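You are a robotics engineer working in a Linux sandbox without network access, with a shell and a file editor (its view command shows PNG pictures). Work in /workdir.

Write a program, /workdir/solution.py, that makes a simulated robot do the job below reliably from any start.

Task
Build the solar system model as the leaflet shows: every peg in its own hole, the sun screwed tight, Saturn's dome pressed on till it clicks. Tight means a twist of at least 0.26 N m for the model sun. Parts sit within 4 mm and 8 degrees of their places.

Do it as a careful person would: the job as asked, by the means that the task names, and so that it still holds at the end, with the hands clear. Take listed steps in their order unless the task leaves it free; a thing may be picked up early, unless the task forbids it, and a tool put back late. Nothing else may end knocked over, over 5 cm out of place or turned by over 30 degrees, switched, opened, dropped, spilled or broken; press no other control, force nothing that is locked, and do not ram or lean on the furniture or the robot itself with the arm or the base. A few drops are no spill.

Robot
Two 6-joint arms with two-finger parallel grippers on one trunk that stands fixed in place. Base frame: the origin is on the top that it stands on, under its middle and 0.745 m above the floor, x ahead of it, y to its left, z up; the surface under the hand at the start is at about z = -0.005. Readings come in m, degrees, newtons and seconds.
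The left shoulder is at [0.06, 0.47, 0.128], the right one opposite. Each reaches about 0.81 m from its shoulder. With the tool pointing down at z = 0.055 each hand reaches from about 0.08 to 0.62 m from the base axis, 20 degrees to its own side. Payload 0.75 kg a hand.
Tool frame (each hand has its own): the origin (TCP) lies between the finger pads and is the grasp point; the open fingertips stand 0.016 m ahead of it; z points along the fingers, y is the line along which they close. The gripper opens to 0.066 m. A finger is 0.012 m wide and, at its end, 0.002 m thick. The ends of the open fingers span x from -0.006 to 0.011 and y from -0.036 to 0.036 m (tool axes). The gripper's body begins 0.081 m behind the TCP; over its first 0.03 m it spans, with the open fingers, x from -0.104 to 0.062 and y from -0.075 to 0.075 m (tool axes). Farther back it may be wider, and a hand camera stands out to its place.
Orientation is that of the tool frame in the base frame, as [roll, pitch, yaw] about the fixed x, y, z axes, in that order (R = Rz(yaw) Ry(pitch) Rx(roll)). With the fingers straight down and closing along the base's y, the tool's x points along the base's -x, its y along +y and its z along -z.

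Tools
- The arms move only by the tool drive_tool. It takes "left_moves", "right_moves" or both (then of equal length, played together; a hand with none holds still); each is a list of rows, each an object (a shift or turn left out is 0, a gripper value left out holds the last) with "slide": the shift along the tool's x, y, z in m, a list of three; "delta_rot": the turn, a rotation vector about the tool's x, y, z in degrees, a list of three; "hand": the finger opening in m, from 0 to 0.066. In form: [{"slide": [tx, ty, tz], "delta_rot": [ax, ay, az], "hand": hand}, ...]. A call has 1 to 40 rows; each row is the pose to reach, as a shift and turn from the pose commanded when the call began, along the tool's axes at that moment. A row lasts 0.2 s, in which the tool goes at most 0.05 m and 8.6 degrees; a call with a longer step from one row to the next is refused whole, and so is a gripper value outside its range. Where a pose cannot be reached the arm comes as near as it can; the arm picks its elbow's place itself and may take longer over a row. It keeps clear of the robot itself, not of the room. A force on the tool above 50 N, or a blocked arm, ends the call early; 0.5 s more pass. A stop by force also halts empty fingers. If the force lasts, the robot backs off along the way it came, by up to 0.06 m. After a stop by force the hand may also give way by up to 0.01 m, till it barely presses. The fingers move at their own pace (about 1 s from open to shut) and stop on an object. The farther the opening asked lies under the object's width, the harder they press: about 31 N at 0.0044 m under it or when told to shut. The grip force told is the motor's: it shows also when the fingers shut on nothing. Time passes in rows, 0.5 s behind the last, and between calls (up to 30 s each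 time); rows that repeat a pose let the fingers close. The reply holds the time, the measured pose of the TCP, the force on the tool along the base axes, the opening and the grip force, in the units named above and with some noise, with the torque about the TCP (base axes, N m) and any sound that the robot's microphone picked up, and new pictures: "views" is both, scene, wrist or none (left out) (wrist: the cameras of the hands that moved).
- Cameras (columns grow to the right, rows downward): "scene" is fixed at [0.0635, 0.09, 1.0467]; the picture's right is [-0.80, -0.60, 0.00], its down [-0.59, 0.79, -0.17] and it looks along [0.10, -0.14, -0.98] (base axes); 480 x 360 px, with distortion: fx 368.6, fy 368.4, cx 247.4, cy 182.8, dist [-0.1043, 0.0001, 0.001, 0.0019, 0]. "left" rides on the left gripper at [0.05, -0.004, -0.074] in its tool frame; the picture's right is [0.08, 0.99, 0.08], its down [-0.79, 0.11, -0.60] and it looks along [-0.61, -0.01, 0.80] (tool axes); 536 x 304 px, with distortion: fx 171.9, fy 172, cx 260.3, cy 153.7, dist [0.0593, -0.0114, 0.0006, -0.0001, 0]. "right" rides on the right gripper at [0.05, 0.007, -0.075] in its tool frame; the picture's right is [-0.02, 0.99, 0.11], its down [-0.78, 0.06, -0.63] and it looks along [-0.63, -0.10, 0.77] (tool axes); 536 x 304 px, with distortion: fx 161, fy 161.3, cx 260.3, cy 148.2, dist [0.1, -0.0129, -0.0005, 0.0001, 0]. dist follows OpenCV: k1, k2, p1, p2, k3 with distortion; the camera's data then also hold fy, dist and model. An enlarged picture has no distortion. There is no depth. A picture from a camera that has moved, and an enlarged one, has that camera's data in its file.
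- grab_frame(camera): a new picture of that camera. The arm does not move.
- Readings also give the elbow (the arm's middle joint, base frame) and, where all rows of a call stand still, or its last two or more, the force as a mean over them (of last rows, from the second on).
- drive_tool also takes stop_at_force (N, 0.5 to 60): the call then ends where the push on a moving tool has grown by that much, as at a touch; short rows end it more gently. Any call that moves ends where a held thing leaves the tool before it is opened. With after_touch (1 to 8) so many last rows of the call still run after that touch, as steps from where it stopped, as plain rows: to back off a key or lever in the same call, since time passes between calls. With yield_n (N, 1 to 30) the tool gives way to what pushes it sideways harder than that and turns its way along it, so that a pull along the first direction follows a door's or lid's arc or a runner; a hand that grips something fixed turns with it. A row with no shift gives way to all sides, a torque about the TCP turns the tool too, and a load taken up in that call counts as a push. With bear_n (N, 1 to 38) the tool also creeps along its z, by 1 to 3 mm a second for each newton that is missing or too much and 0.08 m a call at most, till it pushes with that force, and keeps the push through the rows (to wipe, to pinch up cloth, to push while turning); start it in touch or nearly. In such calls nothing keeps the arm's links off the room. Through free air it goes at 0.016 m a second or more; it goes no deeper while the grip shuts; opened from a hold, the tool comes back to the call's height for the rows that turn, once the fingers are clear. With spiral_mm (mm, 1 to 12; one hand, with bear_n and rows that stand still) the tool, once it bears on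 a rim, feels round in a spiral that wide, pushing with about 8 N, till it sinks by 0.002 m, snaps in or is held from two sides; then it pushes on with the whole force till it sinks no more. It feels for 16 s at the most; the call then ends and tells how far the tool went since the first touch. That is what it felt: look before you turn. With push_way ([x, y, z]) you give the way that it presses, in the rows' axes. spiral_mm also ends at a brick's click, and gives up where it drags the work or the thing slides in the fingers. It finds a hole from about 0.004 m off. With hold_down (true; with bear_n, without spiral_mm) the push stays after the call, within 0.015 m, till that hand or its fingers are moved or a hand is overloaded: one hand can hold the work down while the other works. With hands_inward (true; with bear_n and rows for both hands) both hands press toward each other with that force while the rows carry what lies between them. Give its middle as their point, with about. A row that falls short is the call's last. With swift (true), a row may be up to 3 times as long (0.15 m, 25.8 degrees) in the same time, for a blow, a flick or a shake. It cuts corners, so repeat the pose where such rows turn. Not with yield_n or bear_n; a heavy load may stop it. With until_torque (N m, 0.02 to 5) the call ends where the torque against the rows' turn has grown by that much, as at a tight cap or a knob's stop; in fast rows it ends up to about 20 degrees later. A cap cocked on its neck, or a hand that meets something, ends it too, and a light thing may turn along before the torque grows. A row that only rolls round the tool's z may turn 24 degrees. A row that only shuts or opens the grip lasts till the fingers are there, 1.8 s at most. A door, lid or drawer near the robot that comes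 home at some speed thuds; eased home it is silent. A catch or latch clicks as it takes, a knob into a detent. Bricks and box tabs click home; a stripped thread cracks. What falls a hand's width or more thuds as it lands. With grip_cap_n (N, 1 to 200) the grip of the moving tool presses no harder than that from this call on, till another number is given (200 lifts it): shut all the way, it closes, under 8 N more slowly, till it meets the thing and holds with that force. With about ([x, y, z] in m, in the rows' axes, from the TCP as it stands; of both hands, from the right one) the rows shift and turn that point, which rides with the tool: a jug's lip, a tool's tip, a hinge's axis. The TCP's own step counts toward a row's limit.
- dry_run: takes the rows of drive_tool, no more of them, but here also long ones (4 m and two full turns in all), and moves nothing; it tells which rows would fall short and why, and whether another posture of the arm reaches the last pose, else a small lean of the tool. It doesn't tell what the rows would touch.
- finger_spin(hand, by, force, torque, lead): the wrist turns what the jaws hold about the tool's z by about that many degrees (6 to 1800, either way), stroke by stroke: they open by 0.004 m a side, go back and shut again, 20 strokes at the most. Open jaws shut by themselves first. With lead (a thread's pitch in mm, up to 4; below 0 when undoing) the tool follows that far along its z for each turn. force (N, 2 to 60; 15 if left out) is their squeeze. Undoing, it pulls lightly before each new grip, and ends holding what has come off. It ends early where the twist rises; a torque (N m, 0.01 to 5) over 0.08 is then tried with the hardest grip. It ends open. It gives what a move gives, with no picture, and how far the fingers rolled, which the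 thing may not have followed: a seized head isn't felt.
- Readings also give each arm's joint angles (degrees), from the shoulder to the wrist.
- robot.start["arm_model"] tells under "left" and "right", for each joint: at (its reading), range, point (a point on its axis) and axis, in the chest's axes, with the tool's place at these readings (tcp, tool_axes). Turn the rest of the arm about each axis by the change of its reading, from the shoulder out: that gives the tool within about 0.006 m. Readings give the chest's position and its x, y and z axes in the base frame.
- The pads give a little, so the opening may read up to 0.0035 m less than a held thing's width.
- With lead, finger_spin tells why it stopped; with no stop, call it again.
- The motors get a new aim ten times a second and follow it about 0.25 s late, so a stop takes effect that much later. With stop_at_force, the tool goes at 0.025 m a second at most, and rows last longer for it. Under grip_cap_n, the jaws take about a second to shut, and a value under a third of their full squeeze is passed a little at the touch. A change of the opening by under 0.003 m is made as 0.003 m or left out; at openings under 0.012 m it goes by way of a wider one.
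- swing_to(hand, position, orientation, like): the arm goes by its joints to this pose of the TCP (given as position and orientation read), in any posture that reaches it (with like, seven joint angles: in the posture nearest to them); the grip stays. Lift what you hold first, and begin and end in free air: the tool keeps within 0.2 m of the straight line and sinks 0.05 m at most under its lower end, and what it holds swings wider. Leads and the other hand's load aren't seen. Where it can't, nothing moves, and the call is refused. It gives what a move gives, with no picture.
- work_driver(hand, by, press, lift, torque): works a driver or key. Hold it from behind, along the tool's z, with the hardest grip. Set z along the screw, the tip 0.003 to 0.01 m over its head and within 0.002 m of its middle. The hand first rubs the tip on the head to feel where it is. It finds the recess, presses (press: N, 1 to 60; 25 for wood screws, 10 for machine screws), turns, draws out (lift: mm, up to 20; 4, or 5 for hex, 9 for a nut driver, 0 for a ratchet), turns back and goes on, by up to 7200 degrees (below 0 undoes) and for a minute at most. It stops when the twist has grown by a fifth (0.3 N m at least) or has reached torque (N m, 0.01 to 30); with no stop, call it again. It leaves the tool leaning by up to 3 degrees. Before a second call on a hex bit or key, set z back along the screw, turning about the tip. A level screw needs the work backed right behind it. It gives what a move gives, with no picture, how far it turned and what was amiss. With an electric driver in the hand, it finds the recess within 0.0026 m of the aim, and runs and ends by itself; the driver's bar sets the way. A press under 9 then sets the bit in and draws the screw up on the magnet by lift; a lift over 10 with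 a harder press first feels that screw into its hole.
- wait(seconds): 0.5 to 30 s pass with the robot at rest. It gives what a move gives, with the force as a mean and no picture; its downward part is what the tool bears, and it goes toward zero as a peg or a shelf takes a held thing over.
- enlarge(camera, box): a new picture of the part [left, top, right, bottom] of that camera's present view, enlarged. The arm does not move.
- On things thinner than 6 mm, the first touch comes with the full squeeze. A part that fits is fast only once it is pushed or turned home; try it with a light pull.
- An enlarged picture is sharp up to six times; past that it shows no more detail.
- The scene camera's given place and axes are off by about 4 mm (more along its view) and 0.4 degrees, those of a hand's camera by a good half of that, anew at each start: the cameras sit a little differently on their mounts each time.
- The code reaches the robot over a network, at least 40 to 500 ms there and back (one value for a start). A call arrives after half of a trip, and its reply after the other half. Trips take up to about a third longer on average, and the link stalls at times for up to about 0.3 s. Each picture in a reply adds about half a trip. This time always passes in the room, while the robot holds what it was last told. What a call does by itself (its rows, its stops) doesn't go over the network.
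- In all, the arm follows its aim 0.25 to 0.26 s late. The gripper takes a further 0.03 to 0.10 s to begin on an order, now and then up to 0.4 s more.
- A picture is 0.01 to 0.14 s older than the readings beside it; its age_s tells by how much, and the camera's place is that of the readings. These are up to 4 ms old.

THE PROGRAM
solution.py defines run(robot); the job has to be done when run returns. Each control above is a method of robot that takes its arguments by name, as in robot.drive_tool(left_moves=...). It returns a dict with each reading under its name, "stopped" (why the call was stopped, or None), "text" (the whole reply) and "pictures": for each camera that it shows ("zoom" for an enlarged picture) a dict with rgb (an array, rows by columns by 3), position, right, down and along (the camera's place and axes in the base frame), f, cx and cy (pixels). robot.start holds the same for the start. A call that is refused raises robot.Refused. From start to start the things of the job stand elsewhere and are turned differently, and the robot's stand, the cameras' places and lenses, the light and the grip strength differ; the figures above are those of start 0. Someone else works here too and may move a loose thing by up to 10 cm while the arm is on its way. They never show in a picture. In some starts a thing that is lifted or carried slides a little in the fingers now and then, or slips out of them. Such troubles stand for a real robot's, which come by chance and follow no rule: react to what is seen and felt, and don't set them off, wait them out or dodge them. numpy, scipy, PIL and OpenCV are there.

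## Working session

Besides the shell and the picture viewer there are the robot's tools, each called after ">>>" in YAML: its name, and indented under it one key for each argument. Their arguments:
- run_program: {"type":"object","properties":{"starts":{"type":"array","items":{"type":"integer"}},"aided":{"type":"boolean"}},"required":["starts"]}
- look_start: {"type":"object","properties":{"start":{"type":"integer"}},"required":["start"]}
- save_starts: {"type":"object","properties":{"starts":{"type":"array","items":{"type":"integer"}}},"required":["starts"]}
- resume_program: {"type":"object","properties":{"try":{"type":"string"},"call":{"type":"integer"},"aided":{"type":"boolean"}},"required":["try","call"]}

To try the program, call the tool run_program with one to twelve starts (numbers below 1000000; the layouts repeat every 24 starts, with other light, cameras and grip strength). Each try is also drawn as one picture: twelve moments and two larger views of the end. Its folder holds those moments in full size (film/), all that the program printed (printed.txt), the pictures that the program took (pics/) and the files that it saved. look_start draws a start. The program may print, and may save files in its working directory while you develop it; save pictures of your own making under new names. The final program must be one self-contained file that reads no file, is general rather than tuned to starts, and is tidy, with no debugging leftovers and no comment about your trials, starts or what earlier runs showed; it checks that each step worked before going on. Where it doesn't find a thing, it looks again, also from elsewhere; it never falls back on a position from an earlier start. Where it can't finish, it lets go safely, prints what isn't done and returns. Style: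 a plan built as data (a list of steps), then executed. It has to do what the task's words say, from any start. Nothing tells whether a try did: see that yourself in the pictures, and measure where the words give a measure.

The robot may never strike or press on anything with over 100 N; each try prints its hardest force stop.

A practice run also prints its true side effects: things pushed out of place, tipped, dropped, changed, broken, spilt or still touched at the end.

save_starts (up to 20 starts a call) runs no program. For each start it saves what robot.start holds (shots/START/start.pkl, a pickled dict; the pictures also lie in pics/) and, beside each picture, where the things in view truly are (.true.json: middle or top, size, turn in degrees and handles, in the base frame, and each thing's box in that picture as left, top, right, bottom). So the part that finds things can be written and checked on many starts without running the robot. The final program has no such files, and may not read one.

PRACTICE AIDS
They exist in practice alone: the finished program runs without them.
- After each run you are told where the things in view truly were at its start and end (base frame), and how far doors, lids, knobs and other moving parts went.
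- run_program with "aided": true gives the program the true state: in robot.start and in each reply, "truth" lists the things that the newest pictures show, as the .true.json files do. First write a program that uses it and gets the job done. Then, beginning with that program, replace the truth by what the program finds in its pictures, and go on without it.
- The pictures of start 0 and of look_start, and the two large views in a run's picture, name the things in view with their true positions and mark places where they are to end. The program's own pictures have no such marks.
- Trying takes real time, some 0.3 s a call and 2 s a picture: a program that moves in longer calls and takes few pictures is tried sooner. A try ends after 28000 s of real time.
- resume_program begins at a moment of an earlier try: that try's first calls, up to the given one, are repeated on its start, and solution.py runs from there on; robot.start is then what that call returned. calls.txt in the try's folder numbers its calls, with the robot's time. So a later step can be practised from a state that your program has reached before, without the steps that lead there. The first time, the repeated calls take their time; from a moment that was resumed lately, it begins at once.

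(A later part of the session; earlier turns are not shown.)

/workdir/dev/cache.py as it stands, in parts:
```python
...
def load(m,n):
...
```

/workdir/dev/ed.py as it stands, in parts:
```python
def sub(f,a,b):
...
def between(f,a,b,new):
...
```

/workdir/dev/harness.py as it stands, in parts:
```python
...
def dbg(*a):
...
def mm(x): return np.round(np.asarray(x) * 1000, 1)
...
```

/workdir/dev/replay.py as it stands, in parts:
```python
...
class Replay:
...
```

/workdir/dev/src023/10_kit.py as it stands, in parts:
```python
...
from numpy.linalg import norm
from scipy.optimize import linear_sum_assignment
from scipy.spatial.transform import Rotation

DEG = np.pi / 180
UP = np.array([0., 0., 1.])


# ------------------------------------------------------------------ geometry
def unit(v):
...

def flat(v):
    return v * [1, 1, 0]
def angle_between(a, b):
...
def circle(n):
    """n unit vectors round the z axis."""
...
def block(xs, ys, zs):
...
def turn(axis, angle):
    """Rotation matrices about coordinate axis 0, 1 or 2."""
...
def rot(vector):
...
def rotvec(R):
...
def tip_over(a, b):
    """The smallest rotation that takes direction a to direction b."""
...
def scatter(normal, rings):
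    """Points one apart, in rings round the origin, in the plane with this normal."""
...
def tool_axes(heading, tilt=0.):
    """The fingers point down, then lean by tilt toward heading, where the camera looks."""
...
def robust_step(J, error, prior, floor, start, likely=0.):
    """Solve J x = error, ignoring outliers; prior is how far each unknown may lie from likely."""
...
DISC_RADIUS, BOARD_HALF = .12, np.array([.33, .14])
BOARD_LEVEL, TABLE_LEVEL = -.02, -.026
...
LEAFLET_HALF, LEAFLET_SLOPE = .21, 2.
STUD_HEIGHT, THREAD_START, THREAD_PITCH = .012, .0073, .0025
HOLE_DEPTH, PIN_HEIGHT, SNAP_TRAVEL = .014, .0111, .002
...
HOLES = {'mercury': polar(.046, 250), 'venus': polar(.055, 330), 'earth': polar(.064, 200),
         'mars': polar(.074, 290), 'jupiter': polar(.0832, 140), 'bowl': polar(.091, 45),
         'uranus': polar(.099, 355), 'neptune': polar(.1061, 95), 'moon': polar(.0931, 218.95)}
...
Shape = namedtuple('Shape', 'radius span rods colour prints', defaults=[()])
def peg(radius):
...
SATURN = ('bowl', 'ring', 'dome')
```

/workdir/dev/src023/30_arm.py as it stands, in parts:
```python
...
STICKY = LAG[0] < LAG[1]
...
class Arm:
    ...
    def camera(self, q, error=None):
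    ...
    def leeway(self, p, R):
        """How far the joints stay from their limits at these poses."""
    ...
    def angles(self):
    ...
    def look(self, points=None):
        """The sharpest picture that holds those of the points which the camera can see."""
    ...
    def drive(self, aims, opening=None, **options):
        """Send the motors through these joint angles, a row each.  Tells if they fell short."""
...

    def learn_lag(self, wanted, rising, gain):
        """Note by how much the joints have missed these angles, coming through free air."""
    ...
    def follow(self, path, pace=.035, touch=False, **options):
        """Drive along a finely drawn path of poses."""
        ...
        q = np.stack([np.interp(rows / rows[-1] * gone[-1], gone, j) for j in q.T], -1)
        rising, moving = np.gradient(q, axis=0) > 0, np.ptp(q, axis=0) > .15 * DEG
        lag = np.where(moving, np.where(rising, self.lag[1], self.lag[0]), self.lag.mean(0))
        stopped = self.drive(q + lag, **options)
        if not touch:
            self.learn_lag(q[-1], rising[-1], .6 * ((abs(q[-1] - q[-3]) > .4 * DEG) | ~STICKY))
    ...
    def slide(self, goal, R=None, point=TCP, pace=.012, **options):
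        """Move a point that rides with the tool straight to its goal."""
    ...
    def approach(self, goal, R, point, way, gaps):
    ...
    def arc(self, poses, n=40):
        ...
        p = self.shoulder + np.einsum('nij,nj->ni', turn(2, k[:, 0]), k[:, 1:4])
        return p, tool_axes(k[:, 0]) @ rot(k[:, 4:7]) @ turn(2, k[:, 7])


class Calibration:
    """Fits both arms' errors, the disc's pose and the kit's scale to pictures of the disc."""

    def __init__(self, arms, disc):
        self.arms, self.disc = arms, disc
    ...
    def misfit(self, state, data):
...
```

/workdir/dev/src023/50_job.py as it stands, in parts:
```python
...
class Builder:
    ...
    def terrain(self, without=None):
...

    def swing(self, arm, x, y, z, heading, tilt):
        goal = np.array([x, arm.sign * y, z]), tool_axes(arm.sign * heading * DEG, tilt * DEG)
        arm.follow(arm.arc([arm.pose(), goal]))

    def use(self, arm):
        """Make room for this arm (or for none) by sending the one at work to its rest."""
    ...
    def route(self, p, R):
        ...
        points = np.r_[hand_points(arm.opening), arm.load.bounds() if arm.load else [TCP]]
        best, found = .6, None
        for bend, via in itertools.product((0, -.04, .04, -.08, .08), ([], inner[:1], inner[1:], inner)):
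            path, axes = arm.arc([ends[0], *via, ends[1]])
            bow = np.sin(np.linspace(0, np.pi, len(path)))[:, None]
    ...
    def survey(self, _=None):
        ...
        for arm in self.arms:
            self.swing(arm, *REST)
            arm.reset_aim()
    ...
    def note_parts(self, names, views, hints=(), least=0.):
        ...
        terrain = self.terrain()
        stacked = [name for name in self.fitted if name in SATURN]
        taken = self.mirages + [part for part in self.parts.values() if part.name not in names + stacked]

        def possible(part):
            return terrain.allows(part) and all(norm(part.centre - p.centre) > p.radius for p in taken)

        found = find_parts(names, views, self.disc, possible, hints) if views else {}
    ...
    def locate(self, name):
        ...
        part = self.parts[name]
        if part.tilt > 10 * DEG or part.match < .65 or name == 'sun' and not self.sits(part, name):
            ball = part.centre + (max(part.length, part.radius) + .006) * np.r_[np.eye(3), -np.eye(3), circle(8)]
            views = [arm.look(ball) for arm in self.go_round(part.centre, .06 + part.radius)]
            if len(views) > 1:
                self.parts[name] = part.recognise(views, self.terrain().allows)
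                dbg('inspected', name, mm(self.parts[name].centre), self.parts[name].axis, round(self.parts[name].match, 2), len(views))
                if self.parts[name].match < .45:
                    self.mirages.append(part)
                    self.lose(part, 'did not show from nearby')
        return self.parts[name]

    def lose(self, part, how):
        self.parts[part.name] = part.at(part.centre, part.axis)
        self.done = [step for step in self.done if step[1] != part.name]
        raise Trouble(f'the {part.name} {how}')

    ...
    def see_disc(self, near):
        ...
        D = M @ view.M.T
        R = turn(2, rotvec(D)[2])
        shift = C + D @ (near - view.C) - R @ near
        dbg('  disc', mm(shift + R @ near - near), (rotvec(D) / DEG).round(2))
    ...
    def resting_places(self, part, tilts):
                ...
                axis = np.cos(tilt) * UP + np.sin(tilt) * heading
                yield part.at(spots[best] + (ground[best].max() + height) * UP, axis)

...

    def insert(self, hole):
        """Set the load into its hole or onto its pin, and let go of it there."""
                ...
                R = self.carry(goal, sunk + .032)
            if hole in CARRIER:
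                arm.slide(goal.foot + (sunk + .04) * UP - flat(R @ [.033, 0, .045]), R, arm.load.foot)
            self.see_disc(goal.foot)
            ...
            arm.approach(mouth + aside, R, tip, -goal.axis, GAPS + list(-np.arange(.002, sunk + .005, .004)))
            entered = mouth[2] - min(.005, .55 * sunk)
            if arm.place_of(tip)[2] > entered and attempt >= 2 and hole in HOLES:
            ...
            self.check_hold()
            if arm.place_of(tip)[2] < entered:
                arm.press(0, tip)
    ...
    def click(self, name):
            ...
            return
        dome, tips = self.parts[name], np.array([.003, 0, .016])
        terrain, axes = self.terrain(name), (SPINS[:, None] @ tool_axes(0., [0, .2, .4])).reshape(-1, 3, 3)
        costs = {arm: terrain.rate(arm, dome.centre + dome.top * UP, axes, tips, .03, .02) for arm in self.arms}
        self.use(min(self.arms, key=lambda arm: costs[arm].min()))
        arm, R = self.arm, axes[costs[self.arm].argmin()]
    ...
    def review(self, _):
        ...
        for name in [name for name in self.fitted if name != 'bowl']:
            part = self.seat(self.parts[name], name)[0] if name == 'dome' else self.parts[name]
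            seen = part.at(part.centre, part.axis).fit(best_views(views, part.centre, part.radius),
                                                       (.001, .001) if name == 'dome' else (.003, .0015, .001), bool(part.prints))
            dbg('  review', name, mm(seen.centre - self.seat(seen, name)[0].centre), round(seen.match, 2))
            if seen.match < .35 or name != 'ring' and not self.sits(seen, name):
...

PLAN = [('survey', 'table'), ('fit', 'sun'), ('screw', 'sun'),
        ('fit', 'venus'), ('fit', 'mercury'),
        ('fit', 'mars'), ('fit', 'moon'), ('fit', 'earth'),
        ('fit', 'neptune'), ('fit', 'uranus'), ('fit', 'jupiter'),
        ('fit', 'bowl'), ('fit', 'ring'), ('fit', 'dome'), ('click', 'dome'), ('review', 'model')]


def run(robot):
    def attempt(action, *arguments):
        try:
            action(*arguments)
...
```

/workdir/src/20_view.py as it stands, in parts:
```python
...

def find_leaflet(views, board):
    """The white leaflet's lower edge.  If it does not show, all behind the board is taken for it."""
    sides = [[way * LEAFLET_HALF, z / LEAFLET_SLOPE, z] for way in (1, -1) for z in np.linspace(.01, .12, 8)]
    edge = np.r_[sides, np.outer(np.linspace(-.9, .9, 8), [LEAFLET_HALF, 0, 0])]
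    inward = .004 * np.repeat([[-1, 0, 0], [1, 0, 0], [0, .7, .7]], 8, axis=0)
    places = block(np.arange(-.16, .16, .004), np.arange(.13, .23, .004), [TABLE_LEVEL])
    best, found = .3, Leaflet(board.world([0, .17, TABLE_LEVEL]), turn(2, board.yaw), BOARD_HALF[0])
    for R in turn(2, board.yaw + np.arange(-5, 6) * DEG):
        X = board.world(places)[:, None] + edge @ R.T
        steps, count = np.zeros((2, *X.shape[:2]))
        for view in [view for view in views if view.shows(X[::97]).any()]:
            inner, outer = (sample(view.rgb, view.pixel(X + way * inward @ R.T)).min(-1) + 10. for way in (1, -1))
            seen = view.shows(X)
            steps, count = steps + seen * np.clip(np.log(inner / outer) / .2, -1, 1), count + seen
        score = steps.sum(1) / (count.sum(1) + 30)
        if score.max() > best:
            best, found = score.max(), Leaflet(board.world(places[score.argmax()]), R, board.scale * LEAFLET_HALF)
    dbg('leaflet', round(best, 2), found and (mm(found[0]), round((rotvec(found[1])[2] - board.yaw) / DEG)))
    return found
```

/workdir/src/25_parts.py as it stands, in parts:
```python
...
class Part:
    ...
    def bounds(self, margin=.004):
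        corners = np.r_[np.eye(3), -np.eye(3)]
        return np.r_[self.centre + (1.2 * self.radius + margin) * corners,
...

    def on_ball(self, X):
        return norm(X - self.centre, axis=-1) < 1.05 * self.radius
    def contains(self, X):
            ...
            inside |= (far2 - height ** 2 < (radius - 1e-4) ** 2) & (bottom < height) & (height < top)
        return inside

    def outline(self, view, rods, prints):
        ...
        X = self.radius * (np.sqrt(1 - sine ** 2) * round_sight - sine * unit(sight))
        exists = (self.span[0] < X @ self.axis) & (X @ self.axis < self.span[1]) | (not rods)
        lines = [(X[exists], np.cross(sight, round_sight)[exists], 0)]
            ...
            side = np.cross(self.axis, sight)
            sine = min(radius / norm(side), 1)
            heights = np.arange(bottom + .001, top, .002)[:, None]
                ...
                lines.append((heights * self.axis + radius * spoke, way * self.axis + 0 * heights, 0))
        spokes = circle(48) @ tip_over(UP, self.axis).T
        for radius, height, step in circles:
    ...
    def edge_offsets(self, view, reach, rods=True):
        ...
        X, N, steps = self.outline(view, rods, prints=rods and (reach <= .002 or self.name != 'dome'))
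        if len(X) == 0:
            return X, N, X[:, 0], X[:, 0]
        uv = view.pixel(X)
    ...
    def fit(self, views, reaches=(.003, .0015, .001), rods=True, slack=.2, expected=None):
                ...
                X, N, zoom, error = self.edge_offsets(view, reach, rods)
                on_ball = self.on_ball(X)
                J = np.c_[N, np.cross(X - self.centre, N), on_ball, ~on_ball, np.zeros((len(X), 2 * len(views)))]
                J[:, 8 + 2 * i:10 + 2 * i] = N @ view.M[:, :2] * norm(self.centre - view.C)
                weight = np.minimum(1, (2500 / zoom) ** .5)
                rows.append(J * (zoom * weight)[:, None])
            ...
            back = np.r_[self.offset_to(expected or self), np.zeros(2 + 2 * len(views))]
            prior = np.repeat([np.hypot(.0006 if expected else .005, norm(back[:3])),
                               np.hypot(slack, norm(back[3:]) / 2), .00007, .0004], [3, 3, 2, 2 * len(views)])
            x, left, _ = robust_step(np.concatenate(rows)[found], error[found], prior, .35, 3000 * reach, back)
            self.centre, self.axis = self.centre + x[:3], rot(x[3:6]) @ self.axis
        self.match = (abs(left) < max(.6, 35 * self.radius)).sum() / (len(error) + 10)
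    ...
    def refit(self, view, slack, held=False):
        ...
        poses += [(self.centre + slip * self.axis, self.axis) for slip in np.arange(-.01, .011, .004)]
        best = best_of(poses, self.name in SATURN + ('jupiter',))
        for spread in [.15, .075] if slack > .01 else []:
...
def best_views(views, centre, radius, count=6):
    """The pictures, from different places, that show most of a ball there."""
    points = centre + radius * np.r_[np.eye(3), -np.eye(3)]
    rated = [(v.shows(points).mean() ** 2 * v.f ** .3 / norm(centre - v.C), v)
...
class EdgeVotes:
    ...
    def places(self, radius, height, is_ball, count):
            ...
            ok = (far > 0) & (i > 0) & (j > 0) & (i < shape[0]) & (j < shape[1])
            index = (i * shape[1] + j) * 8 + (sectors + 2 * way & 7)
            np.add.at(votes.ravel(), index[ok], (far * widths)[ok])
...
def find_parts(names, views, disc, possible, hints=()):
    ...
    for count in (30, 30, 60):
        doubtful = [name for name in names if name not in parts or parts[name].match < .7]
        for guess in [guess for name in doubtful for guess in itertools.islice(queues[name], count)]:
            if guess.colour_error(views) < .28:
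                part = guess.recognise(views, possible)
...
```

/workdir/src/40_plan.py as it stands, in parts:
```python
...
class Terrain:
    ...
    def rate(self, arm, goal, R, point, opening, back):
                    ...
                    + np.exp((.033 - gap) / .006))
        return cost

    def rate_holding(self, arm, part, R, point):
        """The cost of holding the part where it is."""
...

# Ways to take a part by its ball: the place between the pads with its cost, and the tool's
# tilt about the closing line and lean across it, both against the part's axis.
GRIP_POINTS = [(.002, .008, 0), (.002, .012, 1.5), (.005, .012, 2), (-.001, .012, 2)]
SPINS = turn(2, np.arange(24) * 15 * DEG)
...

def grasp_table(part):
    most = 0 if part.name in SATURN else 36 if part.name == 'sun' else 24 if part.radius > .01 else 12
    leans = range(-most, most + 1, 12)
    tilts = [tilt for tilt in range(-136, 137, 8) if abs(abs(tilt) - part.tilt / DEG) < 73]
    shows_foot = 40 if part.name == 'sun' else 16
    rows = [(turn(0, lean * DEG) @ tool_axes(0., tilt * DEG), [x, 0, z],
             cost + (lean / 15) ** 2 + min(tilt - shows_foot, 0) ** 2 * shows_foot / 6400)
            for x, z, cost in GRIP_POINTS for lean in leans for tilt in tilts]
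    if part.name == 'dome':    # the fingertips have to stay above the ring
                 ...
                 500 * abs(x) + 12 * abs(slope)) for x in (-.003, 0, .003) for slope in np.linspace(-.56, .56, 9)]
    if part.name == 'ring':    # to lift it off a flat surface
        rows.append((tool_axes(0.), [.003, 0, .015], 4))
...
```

View /tmp/m.png

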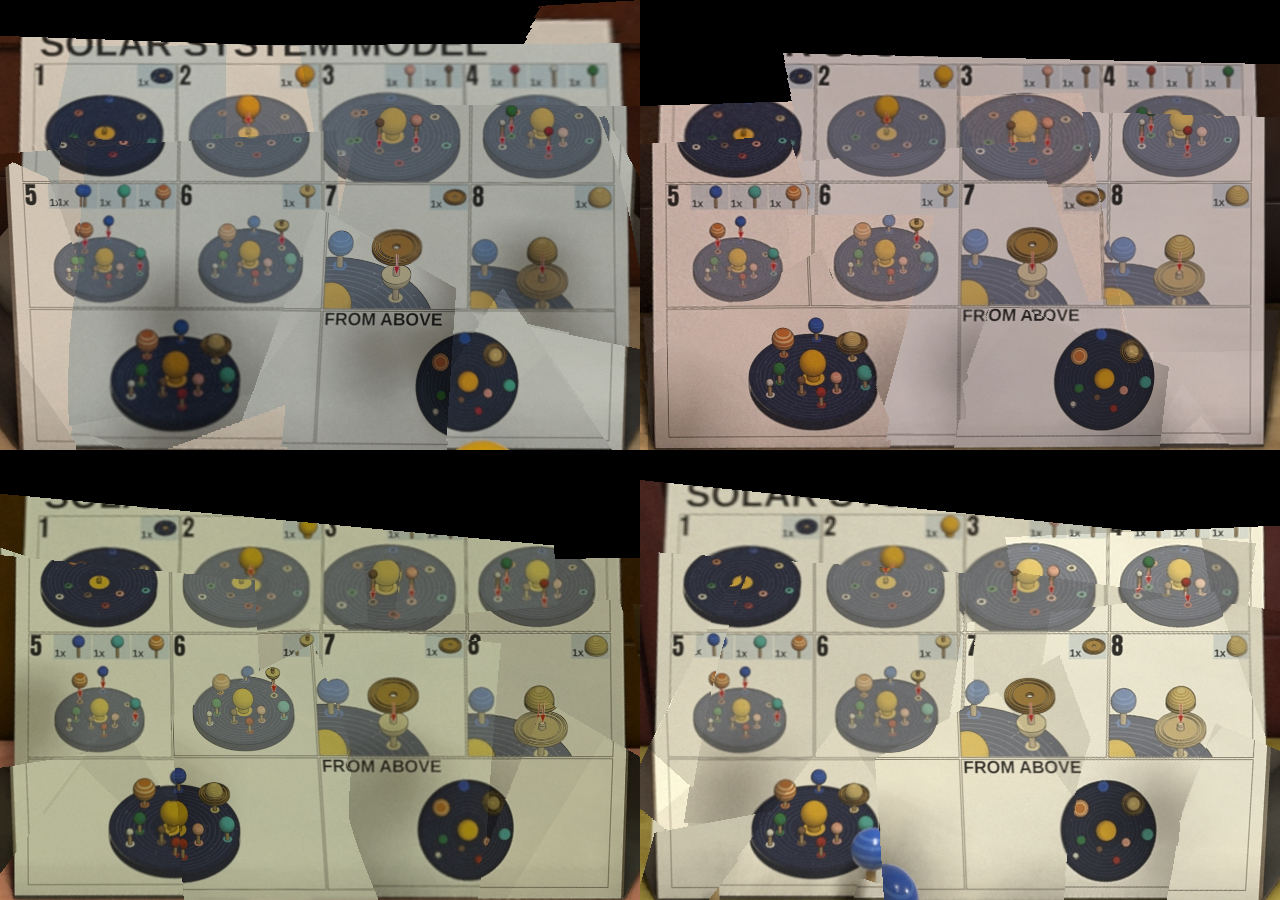

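```bash
cd /workdir && cat > /tmp/e.py <<'E'
from ed import *
sub('50_job.py',"entered = mouth[2] - min(.005, .55 * sunk)","entered = mouth[2] - (.75 if hole in HOLES else .55) * sunk")
sub('50_job.py',"if arm.place_of(tip)[2] < entered:","if arm.place_of(tip)[2] < entered and norm(flat(arm.place_of(tip) - mouth)) < .006:")
sub('10_kit.py',"from scipy.optimize import linear_sum_assignment\n","")
E
PYTHONPATH=dev python3 /tmp/e.py
cat > dev/final.py <<'E'
import glob,re,ast,sys,builtins
text=''.join(open(f).read() for f in sorted(glob.glob('/workdir/src/*.py')))
text=''.join(l for l in text.splitlines(True) if not re.match(r'\s*dbg\(',l))
tree=ast.parse(text); out=sys.argv[1] if len(sys.argv)>1 else '/workdir/solution.py'
open(out,'w').write(text)
assert 'dbg' not in text
L=text.split('\n'); print(len(L),'lines;',sum(len(l)>100 for l in L),'over 100')
# unused names
loads={n.id for n in ast.walk(tree) if isinstance(n,ast.Name) and isinstance(n.ctx,ast.Load)}|{n.attr for n in ast.walk(tree) if isinstance(n,ast.Attribute) and isinstance(n.ctx,ast.Load)}
top=set()
for n in ast.walk(tree):
    if isinstance(n,(ast.FunctionDef,ast.ClassDef)) and n.name not in loads and f"'{n.name}'" not in text and not n.name.startswith('__'): print('unused def',n.name)
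    if isinstance(n,ast.Attribute) and isinstance(n.ctx,ast.Store) and n.attr not in loads: print('unused attr',n.attr)
    if isinstance(n,ast.alias) and (n.asname or n.name) not in loads: print('unused import',n.name)
for n in tree.body:
    if isinstance(n,(ast.FunctionDef,ast.ClassDef)): top.add(n.name)
    else:
        for x in ast.walk(n):
            if isinstance(x,ast.alias): top.add(x.asname or x.name)
            if isinstance(x,ast.Name) and isinstance(x.ctx,ast.Store):
                top.add(x.id)
                if x.id not in loads: print('unused global',x.id)
fs=[n for n in tree.body if isinstance(n,ast.FunctionDef)]+[f for c in tree.body if isinstance(c,ast.ClassDef) for f in c.body if isinstance(f,ast.FunctionDef)]
for f in fs:
    st={x.id for x in ast.walk(f) if isinstance(x,ast.Name) and isinstance(x.ctx,ast.Store)}|{x.arg for x in ast.walk(f) if isinstance(x,ast.arg)}|{x.name for x in ast.walk(f) if isinstance(x,ast.FunctionDef) and x is not f}
    ld={x.id for x in ast.walk(f) if isinstance(x,ast.Name) and isinstance(x.ctx,ast.Load)}
    if st-ld-{'_'}: print('unused local',f.name,st-ld-{'_'})
    if ld-st-top-set(dir(builtins)): print('UNDEFINED',f.name,ld-st-top-set(dir(builtins)))
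E
python3 dev/final.py /tmp/final.py; grep -nE '^.{101,}' src/*.py | grep -v 'dbg(' | cut -c5-
```

```text
1638 lines; 63 over 100
unused def run
UNDEFINED run {'trouble'}
unused local swing {'self'}
10_kit.py:83:    return np.concatenate([n * circle(5 * n + 1) for n in range(rings + 1)]) @ tip_over(UP, normal).T
10_kit.py:152:    'bowl': Shape(.0168, (-.017, 0), peg(.017) + [(.0168, 0, 0), (.004, 0, .0101), (.003, 0, PIN_HEIGHT)],
20_view.py:219:    """The white leaflet's lower edge.  If it does not show, all behind the board is taken for it."""
20_view.py:220:    sides = [[way * LEAFLET_HALF, z / LEAFLET_SLOPE, z] for way in (1, -1) for z in np.linspace(.01, .12, 8)]
20_view.py:229:            inner, outer = (sample(view.rgb, view.pixel(X + way * inward @ R.T)).min(-1) + 10. for way in (1, -1))
20_view.py:234:            best, found = score.max(), Leaflet(board.world(places[score.argmax()]), R, board.scale * LEAFLET_HALF)
25_parts.py:59:        inside = (far2 < (self.radius - 1e-4) ** 2) & (self.span[0] < height) & (height < self.span[1])
25_parts.py:61:            inside |= (far2 - height ** 2 < (radius - 1e-4) ** 2) & (bottom < height) & (height < top)
25_parts.py:79:                spoke = way * np.sqrt(1 - sine ** 2) * unit(side) + sine * np.cross(self.axis, unit(side))
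25_parts.py:80:                lines.append((heights * self.axis + radius * spoke, way * self.axis + 0 * heights, 0))
25_parts.py:95:        """Outline points, their normals, pixels per metre and how far off the edges lie (or nan)."""
25_parts.py:96:        X, N, steps = self.outline(view, rods, prints=rods and (reach <= .002 or self.name != 'dome'))
25_parts.py:128:                J = np.c_[N, np.cross(X - self.centre, N), on_ball, ~on_ball, np.zeros((len(X), 2 * len(views)))]
25_parts.py:140:                               np.hypot(slack, norm(back[3:]) / 2), .00007, .0004], [3, 3, 2, 2 * len(views)])
25_parts.py:141:            x, left, _ = robust_step(np.concatenate(rows)[found], error[found], prior, .35, 3000 * reach, back)
25_parts.py:152:        outer, inner = np.sqrt(sample(view.rgb, view.pixel(np.array([X + .0012 * N, X - .0012 * N]))) + 10.)
25_parts.py:158:        """The best fit in one view near this pose; slack is how far the axis is likely to be off."""
25_parts.py:160:            tries = [self.at(*pose, self.floor).fit([view], (.002, .001, .0007), rods, slack, self) for pose in poses]
25_parts.py:161:            return max(tries, key=lambda part: (part.support if self.prints else part.proof(view, rods))
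25_parts.py:164:        shifts = .003 * (scatter(view.tool[1][:, 1], 5) if held else scatter(self.centre - view.C, 3))
25_parts.py:166:        poses += [(self.centre + slip * self.axis, self.axis) for slip in np.arange(-.01, .011, .004)]
25_parts.py:186:                score += ((np.minimum(norm(a - b, axis=-1), 2) - 1) * (beside & view.shows(X))).sum(0)
25_parts.py:201:            tries.append(self.at(self.centre).fit(views, (.004, .0025, .0015), slack=.001).fit(views, (.001, .001)))
25_parts.py:251:        for (sectors, eye, rays, across, level, widths), way in itertools.product(self.edges, (1, -1)):
25_parts.py:262:        return [(score[i, j], np.r_[corner[:, 0] + cell * np.add([i, j], .5), height]) for i, j in tops]
25_parts.py:273:        high = disc.origin[2] + max(part.length + (STUD_HEIGHT if hints else -.018), part.least_height)
25_parts.py:279:            if all(norm(centre - other) > .008 for other in tried) and possible(part.at(centre, -UP)):
25_parts.py:287:        for guess in [guess for name in doubtful for guess in itertools.islice(queues[name], count)]:
25_parts.py:294:            free = all(norm(part.centre - p.centre) > max(part.radius, p.radius) for p in parts.values())
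30_arm.py:12:JOINT_LIMITS = np.array([[-170, 170], [-85, 78], [22, 160], [-100, 100], [20, 120], [-165, 165]]) * DEG
30_arm.py:138:            rows = [{'slide': (R0.T @ (p - p0)).tolist(), 'delta_rot': (rotvec(R0.T @ R) / DEG).tolist()}
30_arm.py:186:        return self.follow(((1 - t) * (p0 + R0 @ point) + t * goal - axes @ point, axes), pace, **options)
30_arm.py:211:            aim = wanted + np.where(still, self.lag.mean(0), np.where(rising, self.lag[1], self.lag[0]))
30_arm.py:219:                waiting = STICKY & (abs(self.angles - before) < .05 * DEG) & (rising == (before > wanted))
30_arm.py:300:            J = np.array([(self.misfit(self.state + 1e-4 * e, data) - r).ravel() / 1e-4 for e in eye])
40_plan.py:84:        cost[ok] = (np.clip(depths[:3].T / .003, 0, [5, 1, 1]) @ [20, 4, 1] + (tilt / (30 * DEG)) ** 2
40_plan.py:94:            cost += (1 + R[..., 0] @ inward / .1) ** 2 * (.6 - (R[..., 2] @ inward / .05).clip(-1, 0))
40_plan.py:109:    most = 0 if part.name in SATURN else 36 if part.name == 'sun' else 24 if part.radius > .01 else 12
40_plan.py:117:        rows = [(tool_axes(0., np.arctan(slope)), [.003 + x, 0, .0125 + .008 * abs(slope) - x * slope],
40_plan.py:118:                 500 * abs(x) + 12 * abs(slope)) for x in (-.003, 0, .003) for slope in np.linspace(-.56, .56, 9)]
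50_job.py:65:        for bend, via in itertools.product((0, -.04, .04, -.08, .08), ([], inner[:1], inner[1:], inner)):
50_job.py:135:        taken = self.mirages + [part for part in self.parts.values() if part.name not in names + stacked]
50_job.py:138:            return terrain.allows(part) and all(norm(part.centre - p.centre) > p.radius for p in taken)
50_job.py:147:        axes = (SPINS[:, None] @ tool_axes(0., np.arange(0, 41, 10) * DEG)).reshape(4, -1, 3, 3)[:, :15]
50_job.py:171:            ball = part.centre + (max(part.length, part.radius) + .006) * np.r_[np.eye(3), -np.eye(3), circle(8)]
50_job.py:212:        self.disc = Disc(shift + R @ self.disc.origin, self.disc.yaw + rotvec(D)[2], self.disc.scale)
50_job.py:220:            self.lose(part.at(flat(part.centre) + self.disc.origin * UP), 'slipped out of the fingers')
50_job.py:242:            foot, axis, sunk = self.parts['bowl'].centre, self.parts['bowl'].axis, scale * PIN_HEIGHT
50_job.py:260:            best = np.argmin(30 * np.ptp(ground, axis=1) + norm(spots - [.15, .15 * arm.sign, 0], axis=1))
50_job.py:262:                height = max(part.length * np.cos(tilt) + part.rods[0, 0] * np.sin(tilt), part.radius * np.sin(tilt))
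50_job.py:267:        """A grasp, and where it takes the part: to its own place, or where the grasp can be changed."""
50_job.py:272:            stops += [(self.seat(part, hole)[0], hole, 3) for hole in HOLES if hole not in self.fitted + [part.name]]
50_job.py:277:            moves.append((first.cost + best_grasp(terrain, self.arms, stop, goal).cost + bother, first, stop, hole))
50_job.py:341:            places = self.resting_places(load, np.linspace(0, load.lying_tilt, 5) if load.name in HOLES else [0])
50_job.py:342:            self.lay_down(min(places, key=lambda goal: self.best_axes(terrain, goal)[0] - 10 * goal.tilt))
50_job.py:352:                arm.slide(goal.foot + (sunk + .04) * UP - flat(R @ [.033, 0, .045]), R, arm.load.foot)
50_job.py:358:            if norm(goal.foot - before.foot) > .008 or angle_between(R @ arm.load.axis, goal.axis) > 7 * DEG:
50_job.py:362:            aside = .0012 * (attempt > 3) * (-1) ** attempt * unit(flat(mouth - arm.camera(arm.angles)[0]))
50_job.py:363:            arm.approach(mouth + aside, R, tip, -goal.axis, GAPS + list(-np.arange(.002, sunk + .005, .004)))
50_job.py:414:            sun = self.see(sun.at(self.parts[name].centre, UP, self.disc.origin[2] + .001), slack=.001)
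50_job.py:455:        terrain, axes = self.terrain(name), (SPINS[:, None] @ tool_axes(0., [0, .2, .4])).reshape(-1, 3, 3)
50_job.py:456:        costs = {arm: terrain.rate(arm, dome.centre + dome.top * UP, axes, tips, .03, .02) for arm in self.arms}
50_job.py:487:                                                       (.001, .001) if name == 'dome' else (.003, .0015, .001), bool(part.prints))
```

```bash
cd /workdir && cp /tmp/final.py /tmp/before.py && cp -r src dev/src024 && cat > /tmp/e.py <<'E'
from ed import *
f='10_kit.py'
sub(f,'''    return np.concatenate([n * circle(5 * n + 1) for n in range(rings + 1)]) @ tip_over(UP, normal).T
''','''    points = np.concatenate([n * circle(5 * n + 1) for n in range(rings + 1)])
    return points @ tip_over(UP, normal).T
''')
sub(f,'''    'bowl': Shape(.0168, (-.017, 0), peg(.017) + [(.0168, 0, 0), (.004, 0, .0101), (.003, 0, PIN_HEIGHT)],
''','''    'bowl': Shape(.0168, (-.017, 0),
                  peg(.017) + [(.0168, 0, 0), (.004, 0, .0101), (.003, 0, PIN_HEIGHT)],
''')
sub(f,'''UP = np.array([0., 0., 1.])
''','''UP = np.array([0., 0., 1.])
SIX_WAYS = np.r_[np.eye(3), -np.eye(3)]
''')

f='20_view.py'
between(f,'def find_leaflet(views, board):',"    dbg('leaflet'",'''def find_leaflet(views, board):
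    """The white leaflet's lower edge; if it does not show, the whole width behind the board."""
    sides = [[way * LEAFLET_HALF, z / LEAFLET_SLOPE, z]
             for way in (1, -1) for z in np.linspace(.01, .12, 8)]
    edge = np.r_[sides, np.outer(np.linspace(-.9, .9, 8), [LEAFLET_HALF, 0, 0])]
    inward = .004 * np.repeat([[-1, 0, 0], [1, 0, 0], [0, .7, .7]], 8, axis=0)
    places = block(np.arange(-.16, .16, .004), np.arange(.13, .23, .004), [TABLE_LEVEL])
    places, best = board.world(places), .3
    found = Leaflet(board.world([0, .17, TABLE_LEVEL]), turn(2, board.yaw), BOARD_HALF[0])
    for R in turn(2, board.yaw + np.arange(-5, 6) * DEG):
        X = places[:, None] + edge @ R.T
        steps, count = np.zeros((2, *X.shape[:2]))
        for view in [view for view in views if view.shows(X[::97]).any()]:
            inner, outer = (sample(view.rgb, view.pixel(X + way * inward @ R.T)).min(-1) + 10.
                            for way in (1, -1))
            seen = view.shows(X)
            steps, count = steps + seen * np.clip(np.log(inner / outer) / .2, -1, 1), count + seen
        score = steps.sum(1) / (count.sum(1) + 30)
        if score.max() > best:
            best = score.max()
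            found = Leaflet(places[score.argmax()], R, board.scale * LEAFLET_HALF)
''')

f='25_parts.py'
between(f,'''        corners = np.r_[np.eye(3), -np.eye(3)]''','''    def on_ball''','''        return np.r_[self.centre + (1.2 * self.radius + margin) * SIX_WAYS,
                     self.foot + (self.rods[0, 0] + margin) * SIX_WAYS]

''')
between(f,'''        inside = (far2 <''','''        return inside''','''        inside = (far2 < (self.radius - 1e-4) ** 2) & within(height, *self.span)
        for radius, bottom, top in self.rods:
            inside |= (far2 - height ** 2 < (radius - 1e-4) ** 2) & within(height, bottom, top)
''')
sub(f,"exists = (self.span[0] < X @ self.axis) & (X @ self.axis < self.span[1]) | (not rods)","exists = within(X @ self.axis, *self.span) | (not rods)")
sub('10_kit.py','''def flat(v):''','''def within(x, low, high):
    return (low < x) & (x < high)


def flat(v):''')
between(f,'''            sine = min(radius / norm(side), 1)''','''        spokes = circle(48)''','''            sine, side = min(radius / norm(side), 1), unit(side)
            core = np.arange(bottom + .001, top, .002)[:, None] * self.axis
            for way in (1, -1):
                spoke = way * np.sqrt(1 - sine ** 2) * side + sine * np.cross(self.axis, side)
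                lines.append((core + radius * spoke, np.tile(way * self.axis, (len(core), 1)), 0))
''')
between(f,'''        """Outline points, their normals''','''        if len(X) == 0:
            return X, N''','''        """Outline points, their normals, pixels per metre and each edge's offset (or nan)."""
        prints = rods and (reach <= .002 or self.name != 'dome')
        X, N, steps = self.outline(view, rods, prints)
''')
between(f,'''                on_ball = self.on_ball(X)''','''                weight = np.minimum''','''                on_ball, aims = self.on_ball(X), np.zeros((len(X), 2 * len(views)))
                aims[:, 2 * i:2 * i + 2] = N @ view.M[:, :2] * norm(self.centre - view.C)
                J = np.c_[N, np.cross(X - self.centre, N), on_ball, ~on_ball, aims]
''')
between(f,'''            prior = np.repeat([np.hypot''','''            self.centre, self.axis = self.centre + x[:3]''','''            shift = np.hypot(.0006 if expected else .005, norm(back[:3]))
            lean = np.hypot(slack, norm(back[3:]) / 2)
            prior = np.repeat([shift, lean, .00007, .0004], [3, 3, 2, 2 * len(views)])
            x, left, _ = robust_step(np.concatenate(rows)[found], error[found], prior,
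                                     floor=.35, start=3000 * reach, likely=back)
''')
sub(f,'''        outer, inner = np.sqrt(sample(view.rgb, view.pixel(np.array([X + .0012 * N, X - .0012 * N]))) + 10.)
''','''        beside = np.array([X + .0012 * N, X - .0012 * N])
        outer, inner = np.sqrt(sample(view.rgb, view.pixel(beside)) + 10.)
''')
between(f,'''        """The best fit in one view''','''        best = best_of(poses, self.name in SATURN''','''        """The best fit in one view near this pose; slack is how far its axis may be off."""
        def merit(part, rods):
            evidence = part.support if self.prints else part.proof(view, rods)
            return evidence - 2 * np.log(1 + (norm(part.foot - self.foot) / .002) ** 2)

        def best_of(poses, rods):
            tries = [self.at(*pose, self.floor).fit([view], (.002, .001, .0007), rods, slack, self)
                     for pose in poses]
            return max(tries, key=lambda part: merit(part, rods))

        shifts = scatter(view.tool[1][:, 1], 5) if held else scatter(self.centre - view.C, 3)
        slips = np.outer(np.arange(-.01, .011, .004), self.axis)
        poses = [(self.centre + shift, self.axis) for shift in np.r_[.003 * shifts, slips]]
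''')
sub(f,'''                score += ((np.minimum(norm(a - b, axis=-1), 2) - 1) * (beside & view.shows(X))).sum(0)
''','''                contrast = np.minimum(norm(a - b, axis=-1), 2) - 1
                score += (contrast * (beside & view.shows(X))).sum(0)
''')
sub(f,'''            tries.append(self.at(self.centre).fit(views, (.004, .0025, .0015), slack=.001).fit(views, (.001, .001)))
''','''            upright = self.at(self.centre).fit(views, (.004, .0025, .0015), slack=.001)
            tries.append(upright.fit(views, (.001, .001)))
''')
sub(f,"points = centre + radius * np.r_[np.eye(3), -np.eye(3)]","points = centre + radius * SIX_WAYS")
sub(f,'''        for (sectors, eye, rays, across, level, widths), way in itertools.product(self.edges, (1, -1)):
''','''        for edges, way in itertools.product(self.edges, (1, -1)):
            sectors, eye, rays, across, level, widths = edges
''')
sub(f,"(sectors + 2 * way & 7)","((sectors + 2 * way) & 7)")
sub(f,'''        return [(score[i, j], np.r_[corner[:, 0] + cell * np.add([i, j], .5), height]) for i, j in tops]
''','''        return [(score[tuple(top)], np.r_[corner[:, 0] + cell * (top + .5), height])
                for top in tops]
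''')
sub(f,'''        high = disc.origin[2] + max(part.length + (STUD_HEIGHT if hints else -.018), part.least_height)
''','''        standing = part.length + (STUD_HEIGHT if hints else -.018)
        high = disc.origin[2] + max(standing, part.least_height)
''')
sub(f,'''            if all(norm(centre - other) > .008 for other in tried) and possible(part.at(centre, -UP)):
''','''            new = all(norm(centre - other) > .008 for other in tried)
            if new and possible(part.at(centre, -UP)):
''')
sub(f,'''        doubtful = [name for name in names if name not in parts or parts[name].match < .7]
        for guess in [guess for name in doubtful for guess in itertools.islice(queues[name], count)]:
''','''        doubtful = [queues[name] for name in names if name not in parts or parts[name].match < .7]
        for guess in [guess for queue in doubtful for guess in itertools.islice(queue, count)]:
''')
sub(f,'''            free = all(norm(part.centre - p.centre) > max(part.radius, p.radius) for p in parts.values())
''','''            free = all(norm(part.centre - other.centre) > max(part.radius, other.radius)
                       for other in parts.values())
''')

f='30_arm.py'
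sub(f,"JOINT_LIMITS = np.array([[-170, 170], [-85, 78], [22, 160], [-100, 100], [20, 120], [-165, 165]]) * DEG","JOINT_LIMITS = np.radians([[-170, 170], [-85, 78], [22, 160], [-100, 100], [20, 120], [-165, 165]])")
sub(f,'''            rows = [{'slide': (R0.T @ (p - p0)).tolist(), 'delta_rot': (rotvec(R0.T @ R) / DEG).tolist()}
''','''            rows = [{'slide': (R0.T @ (p - p0)).tolist(),
                     'delta_rot': (rotvec(R0.T @ R) / DEG).tolist()}
''')
sub(f,'''        return self.follow(((1 - t) * (p0 + R0 @ point) + t * goal - axes @ point, axes), pace, **options)
''','''        line = (1 - t) * (p0 + R0 @ point) + t * goal
        return self.follow((line - axes @ point, axes), pace, **options)
''')
sub(f,'''            aim = wanted + np.where(still, self.lag.mean(0), np.where(rising, self.lag[1], self.lag[0]))
''','''            aim = wanted + self.lead(rising, still)
''')
sub(f,'''        rising, moving = np.gradient(q, axis=0) > 0, np.ptp(q, axis=0) > .15 * DEG
        lag = np.where(moving, np.where(rising, self.lag[1], self.lag[0]), self.lag.mean(0))
        stopped = self.drive(q + lag, **options)
''','''        rising, still = np.gradient(q, axis=0) > 0, np.ptp(q, axis=0) <= .15 * DEG
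        stopped = self.drive(q + self.lead(rising, still), **options)
''')
sub(f,'''    def learn_lag(''','''    def lead(self, rising, still):
        """How far the aims have to lie beyond the wanted angles."""
        return np.where(still, self.lag.mean(0), np.where(rising, self.lag[1], self.lag[0]))

    def learn_lag(''')
sub(f,'''                waiting = STICKY & (abs(self.angles - before) < .05 * DEG) & (rising == (before > wanted))
''','''                ahead = rising == (before > wanted)
                waiting = STICKY & ahead & (abs(self.angles - before) < .05 * DEG)
''')
sub(f,'''            J = np.array([(self.misfit(self.state + 1e-4 * e, data) - r).ravel() / 1e-4 for e in eye])
''','''            J = np.array([(self.misfit(self.state + 1e-4 * e, data) - r).ravel() / 1e-4
                          for e in eye])
''')

f='40_plan.py'
between(f,'''        cost[ok] = (np.clip(depths''','''        return cost

    def rate_holding''','''        cost[ok] = (np.clip(depths[:3].T / .003, 0, [5, 1, 1]) @ [20, 4, 1]
                    + (tilt / (30 * DEG)) ** 2
                    + np.exp(1 - leeway[ok] / (6 * DEG))
                    + np.exp((50 * DEG - elbow) / (15 * DEG))
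                    + np.exp((.033 - gap) / .006))
''')
sub(f,'''            cost += (1 + R[..., 0] @ inward / .1) ** 2 * (.6 - (R[..., 2] @ inward / .05).clip(-1, 0))
''','''            leaning_out = (-R[..., 2] @ inward / .05).clip(0, 1)
            cost += (1 + R[..., 0] @ inward / .1) ** 2 * (.6 + leaning_out)
''')
sub(f,'''def grasp_table(part):
    most = 0 if part.name in SATURN else 36 if part.name == 'sun' else 24 if part.radius > .01 else 12
    leans = range(-most, most + 1, 12)
''','''def grasp_table(part):
    """Ways to take the part: the tool's axes against its axis, the grip point and the cost.

    The tool tilts about the closing line and leans across it.
    """
    most = 36 if part.name == 'sun' else 24 if part.radius > .01 else 12
    leans = [0] if part.name in SATURN else range(-most, most + 1, 12)
''')
sub(f,'''# Ways to take a part by its ball: the place between the pads with its cost, and the tool's
# tilt about the closing line and lean across it, both against the part's axis.
''','''# Places between the pads for a ball's centre: x and z in tool axes, and a cost.
''')
between(f,'''        rows = [(tool_axes(0., np.arctan(slope))''','''    if part.name == 'ring':''','''        rows = [(tool_axes(0., np.arctan(slope)),
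                 [.003 + x, 0, .0125 + .008 * abs(slope) - x * slope],
                 500 * abs(x) + 12 * abs(slope))
                for x in (-.003, 0, .003) for slope in np.linspace(-.56, .56, 9)]
''')

f='50_job.py'
sub(f,'''        best, found = .6, None
        for bend, via in itertools.product((0, -.04, .04, -.08, .08), ([], inner[:1], inner[1:], inner)):
''','''        bends, vias = (0, -.04, .04, -.08, .08), ([], inner[:1], inner[1:], inner)
        best, found = .6, None
        for bend, via in itertools.product(bends, vias):
''')
sub(f,'''    def swing(self, arm, x, y, z, heading, tilt):
        goal = np.array([x, arm.sign * y, z]), tool_axes(arm.sign * heading * DEG, tilt * DEG)
        arm.follow(arm.arc([arm.pose(), goal]))

''','')
s=open('/workdir/src/'+f).read().replace('self.swing(arm, ','arm.swing('); open('/workdir/src/'+f,'w').write(s)
sub('30_arm.py','''@ rot(k[:, 4:7]) @ turn(2, k[:, 7])
''','''@ rot(k[:, 4:7]) @ turn(2, k[:, 7])

    def swing(self, x, y, z, heading, tilt):
        """Go to a pose high over the table; it is given for the left hand, in degrees."""
        goal = np.array([x, self.sign * y, z]), tool_axes(self.sign * heading * DEG, tilt * DEG)
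        self.follow(self.arc([self.pose(), goal]))
''')
sub(f,'''        stacked = [name for name in self.fitted if name in SATURN]
        taken = self.mirages + [part for part in self.parts.values() if part.name not in names + stacked]

        def possible(part):
            return terrain.allows(part) and all(norm(part.centre - p.centre) > p.radius for p in taken)
''','''        may_overlap = names + [name for name in self.fitted if name in SATURN]
        taken = self.mirages + [p for p in self.parts.values() if p.name not in may_overlap]

        def possible(part):
            free = all(norm(part.centre - other.centre) > other.radius for other in taken)
            return free and terrain.allows(part)
''')
sub(f,'''        axes = (SPINS[:, None] @ tool_axes(0., np.arange(0, 41, 10) * DEG)).reshape(4, -1, 3, 3)[:, :15]
''','''        axes = SPINS[:, None] @ tool_axes(0., np.arange(0, 41, 10) * DEG)
        axes = axes.reshape(4, -1, 3, 3)[:, :15]
''')
sub(f,'''        if part.tilt > 10 * DEG or part.match < .65 or name == 'sun' and not self.sits(part, name):
            ball = part.centre + (max(part.length, part.radius) + .006) * np.r_[np.eye(3), -np.eye(3), circle(8)]
            views = [arm.look(ball) for arm in self.go_round(part.centre, .06 + part.radius)]
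            if len(views) > 1:
                self.parts[name] = part.recognise(views, self.terrain().allows)
                dbg('inspected', name, mm(self.parts[name].centre), self.parts[name].axis, round(self.parts[name].match, 2), len(views))
                if self.parts[name].match < .45:
                    self.mirages.append(part)
                    self.lose(part, 'did not show from nearby')
        return self.parts[name]
''','''        if part.tilt > 10 * DEG or part.match < .65 or name == 'sun' and not self.sits(part, name):
            self.inspect(part)
        return self.parts[name]

    def inspect(self, part):
        """Settle the part's pose by close pictures from several sides."""
        room = part.centre + (max(part.length, part.radius) + .006) * np.r_[SIX_WAYS, circle(8)]
        views = [arm.look(room) for arm in self.go_round(part.centre, .06 + part.radius)]
        if len(views) > 1:
            seen = self.parts[part.name] = part.recognise(views, self.terrain().allows)
            dbg('inspected', part.name, mm(seen.centre), seen.axis, round(seen.match, 2), len(views))
            if seen.match < .45:
                self.mirages.append(part)
                self.lose(part, 'did not show from nearby')
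''')
sub(f,'''    def lose(self, part, how):
''','''    def lose(self, part, how):
        """Keep only the part's last place, and have its steps done again."""
''')
sub(f,'''        R = turn(2, rotvec(D)[2])
''','''        yaw = rotvec(D)[2]
        R = turn(2, yaw)
''')
sub(f,"self.disc.yaw + rotvec(D)[2], self.disc.scale)","self.disc.yaw + yaw, self.disc.scale)")
sub(f,'''            self.lose(part.at(flat(part.centre) + self.disc.origin * UP), 'slipped out of the fingers')
''','''            below = flat(part.centre) + self.disc.origin * UP
            self.lose(part.at(below), 'slipped out of the fingers')
''')
sub(f,'''            foot, axis, sunk = self.parts['bowl'].centre, self.parts['bowl'].axis, scale * PIN_HEIGHT
''','''            bowl = self.parts['bowl']
            foot, axis, sunk = bowl.centre, bowl.axis, scale * PIN_HEIGHT
''')
between(f,'''            best = np.argmin(30 * np.ptp''','''                yield part.at(spots[best]''','''            distance = norm(spots - [.15, .15 * arm.sign, 0], axis=1)
            best = np.argmin(30 * np.ptp(ground, axis=1) + distance)
            for tilt, heading in itertools.product(tilts, circle(8)):
                cos, sin = np.cos(tilt), np.sin(tilt)
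                height = max(part.length * cos + part.rods[0, 0] * sin, part.radius * sin)
                axis = cos * UP + sin * heading
''')
sub(f,'''"""A grasp, and where it takes the part: to its own place, or where the grasp can be changed."""''','''"""A grasp, and where it takes the part: to its place, or to a stop for a new grasp."""''')
sub(f,'''            stops += [(self.seat(part, hole)[0], hole, 3) for hole in HOLES if hole not in self.fitted + [part.name]]
''','''            empty = [hole for hole in HOLES if hole not in self.fitted + [part.name]]
            stops += [(self.seat(part, hole)[0], hole, 3) for hole in empty]
''')
sub(f,'''            moves.append((first.cost + best_grasp(terrain, self.arms, stop, goal).cost + bother, first, stop, hole))
''','''            second = best_grasp(terrain, self.arms, stop, goal)
            moves.append((first.cost + second.cost + bother, first, stop, hole))
''')
between(f,'''            places = self.resting_places(load, np.linspace''','''    def insert''','''            tilts = np.linspace(0, load.lying_tilt, 5) if load.name in HOLES else [0]
            self.lay_down(min(self.resting_places(load, tilts),
                              key=lambda goal: self.best_axes(terrain, goal)[0] - 10 * goal.tilt))

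''')
between(f,'''            if hole in CARRIER:
                arm.slide(goal.foot + (sunk + .04)''','''            entered = mouth[2]''','''            if hole in CARRIER:    # step aside, so that the load does not hide the pin
                lookout = goal.foot + (sunk + .04) * UP - flat(R @ [.033, 0, .045])
                arm.slide(lookout, R, arm.load.foot)
            self.see_disc(goal.foot)
            if hole in CARRIER:
                self.see(self.parts[CARRIER[hole]])
            self.see_load()
            before, goal = goal, self.seat(arm.load, hole)[0]
            tip, axis = arm.load.foot, R @ arm.load.axis
            if norm(goal.foot - before.foot) > .008 or angle_between(axis, goal.axis) > 7 * DEG:
                R = None
                continue
            R, mouth = tip_over(axis, goal.axis) @ R, goal.foot + sunk * goal.axis
            sight = unit(flat(mouth - arm.camera(arm.angles)[0]))
            aside = .0012 * (attempt > 3) * (-1) ** attempt * sight
            gaps = GAPS + list(-np.arange(.002, sunk + .005, .004))
            arm.approach(mouth + aside, R, tip, -goal.axis, gaps)
''')
sub(f,'''            sun = self.see(sun.at(self.parts[name].centre, UP, self.disc.origin[2] + .001), slack=.001)
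''','''            upright = sun.at(self.parts[name].centre, UP, self.disc.origin[2] + .001)
            sun = self.see(upright, slack=.001)
''')
between(f,'''        dome, tips = self.parts[name]''','''        self.use(min(self.arms, key=lambda arm: costs[arm].min()))''','''        dome, terrain, tips = self.parts[name], self.terrain(name), np.array([.003, 0, .016])
        axes = (SPINS[:, None] @ tool_axes(0., [0, .2, .4])).reshape(-1, 3, 3)
        costs = {arm: terrain.rate(arm, dome.centre + dome.top * UP, axes, tips, .03, .02)
                 for arm in self.arms}
''')
between(f,'''            part = self.seat(self.parts[name], name)[0] if name == 'dome' ''','''            dbg('  review''','''            part, reaches = self.parts[name], (.003, .0015, .001)
            if name == 'dome':
                part, reaches = self.seat(part, name)[0], (.001, .001)
            near = best_views(views, part.centre, part.radius)
            seen = part.at(part.centre, part.axis).fit(near, reaches, rods=bool(part.prints))
''')
sub(f,'''PLAN = [('survey', 'table'), ('fit', 'sun'), ('screw', 'sun'),
''','''# Each step names a method of Builder and what it is done to, in the order of the leaflet.
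PLAN = [('survey', 'table'),
        ('fit', 'sun'), ('screw', 'sun'),
''')
sub(f,'''('click', 'dome'), ('review', 'model')]''','''('click', 'dome'),
        ('review', 'model')]''')
sub(f,'''def run(robot):
''','''def run(robot):
    """Carry out PLAN, always the first step that is not done; each one gets five tries."""
''')
E
PYTHONPATH=dev python3 /tmp/e.py && python3 dev/final.py /tmp/final.py; grep -nE '^.{101,}' /tmp/final.py
cat > exp/same.py <<'E'
import sys; sys.path.insert(0,'/workdir/dev')
from replay import *
def flatten(x):
    if isinstance(x,dict): return [v for k in sorted(x) for v in flatten(x[k])]
    if isinstance(x,(list,tuple)): return [v for y in x for v in flatten(y)]
    return [] if isinstance(x,str) else [float(x)]
m=types.ModuleType('a'); exec(open(sys.argv[1]).read(),m.__dict__)
r=Replay('/workdir/runs/'+sys.argv[2]); calls=[]
class W:
    start=r.start; Refused=r.Refused
    def __getattr__(s,n):
        def f(**kw): calls.append((n,flatten(kw))); return getattr(r,n)(**kw)
        return f
try: m.run(W())
except End as e: print('End',e)
pickle.dump(calls,open(sys.argv[3],'wb')); print(len(calls))
E
export OMP_NUM_THREADS=1; (python3 exp/same.py /tmp/before.py 023_start110 /tmp/a.pkl & python3 exp/same.py /tmp/final.py 023_start110 /tmp/b.pkl; wait) 2>&1 | tail; python3 -c "
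import pickle,numpy as np
a,b=[pickle.load(open(f,'rb')) for f in ('/tmp/a.pkl','/tmp/b.pkl')]
print(len(a),len(b),max(np.abs(np.subtract(x[1],y[1])).max() for x,y in zip(a,b)))"
```

```text
1707 lines; 0 over 100
unused def run
UNDEFINED run {'trouble'}
Trouble: the bowl is not where it was
The model is built.
886
Trouble: the bowl is not where it was
The model is built.
886
886 886 0.0
```

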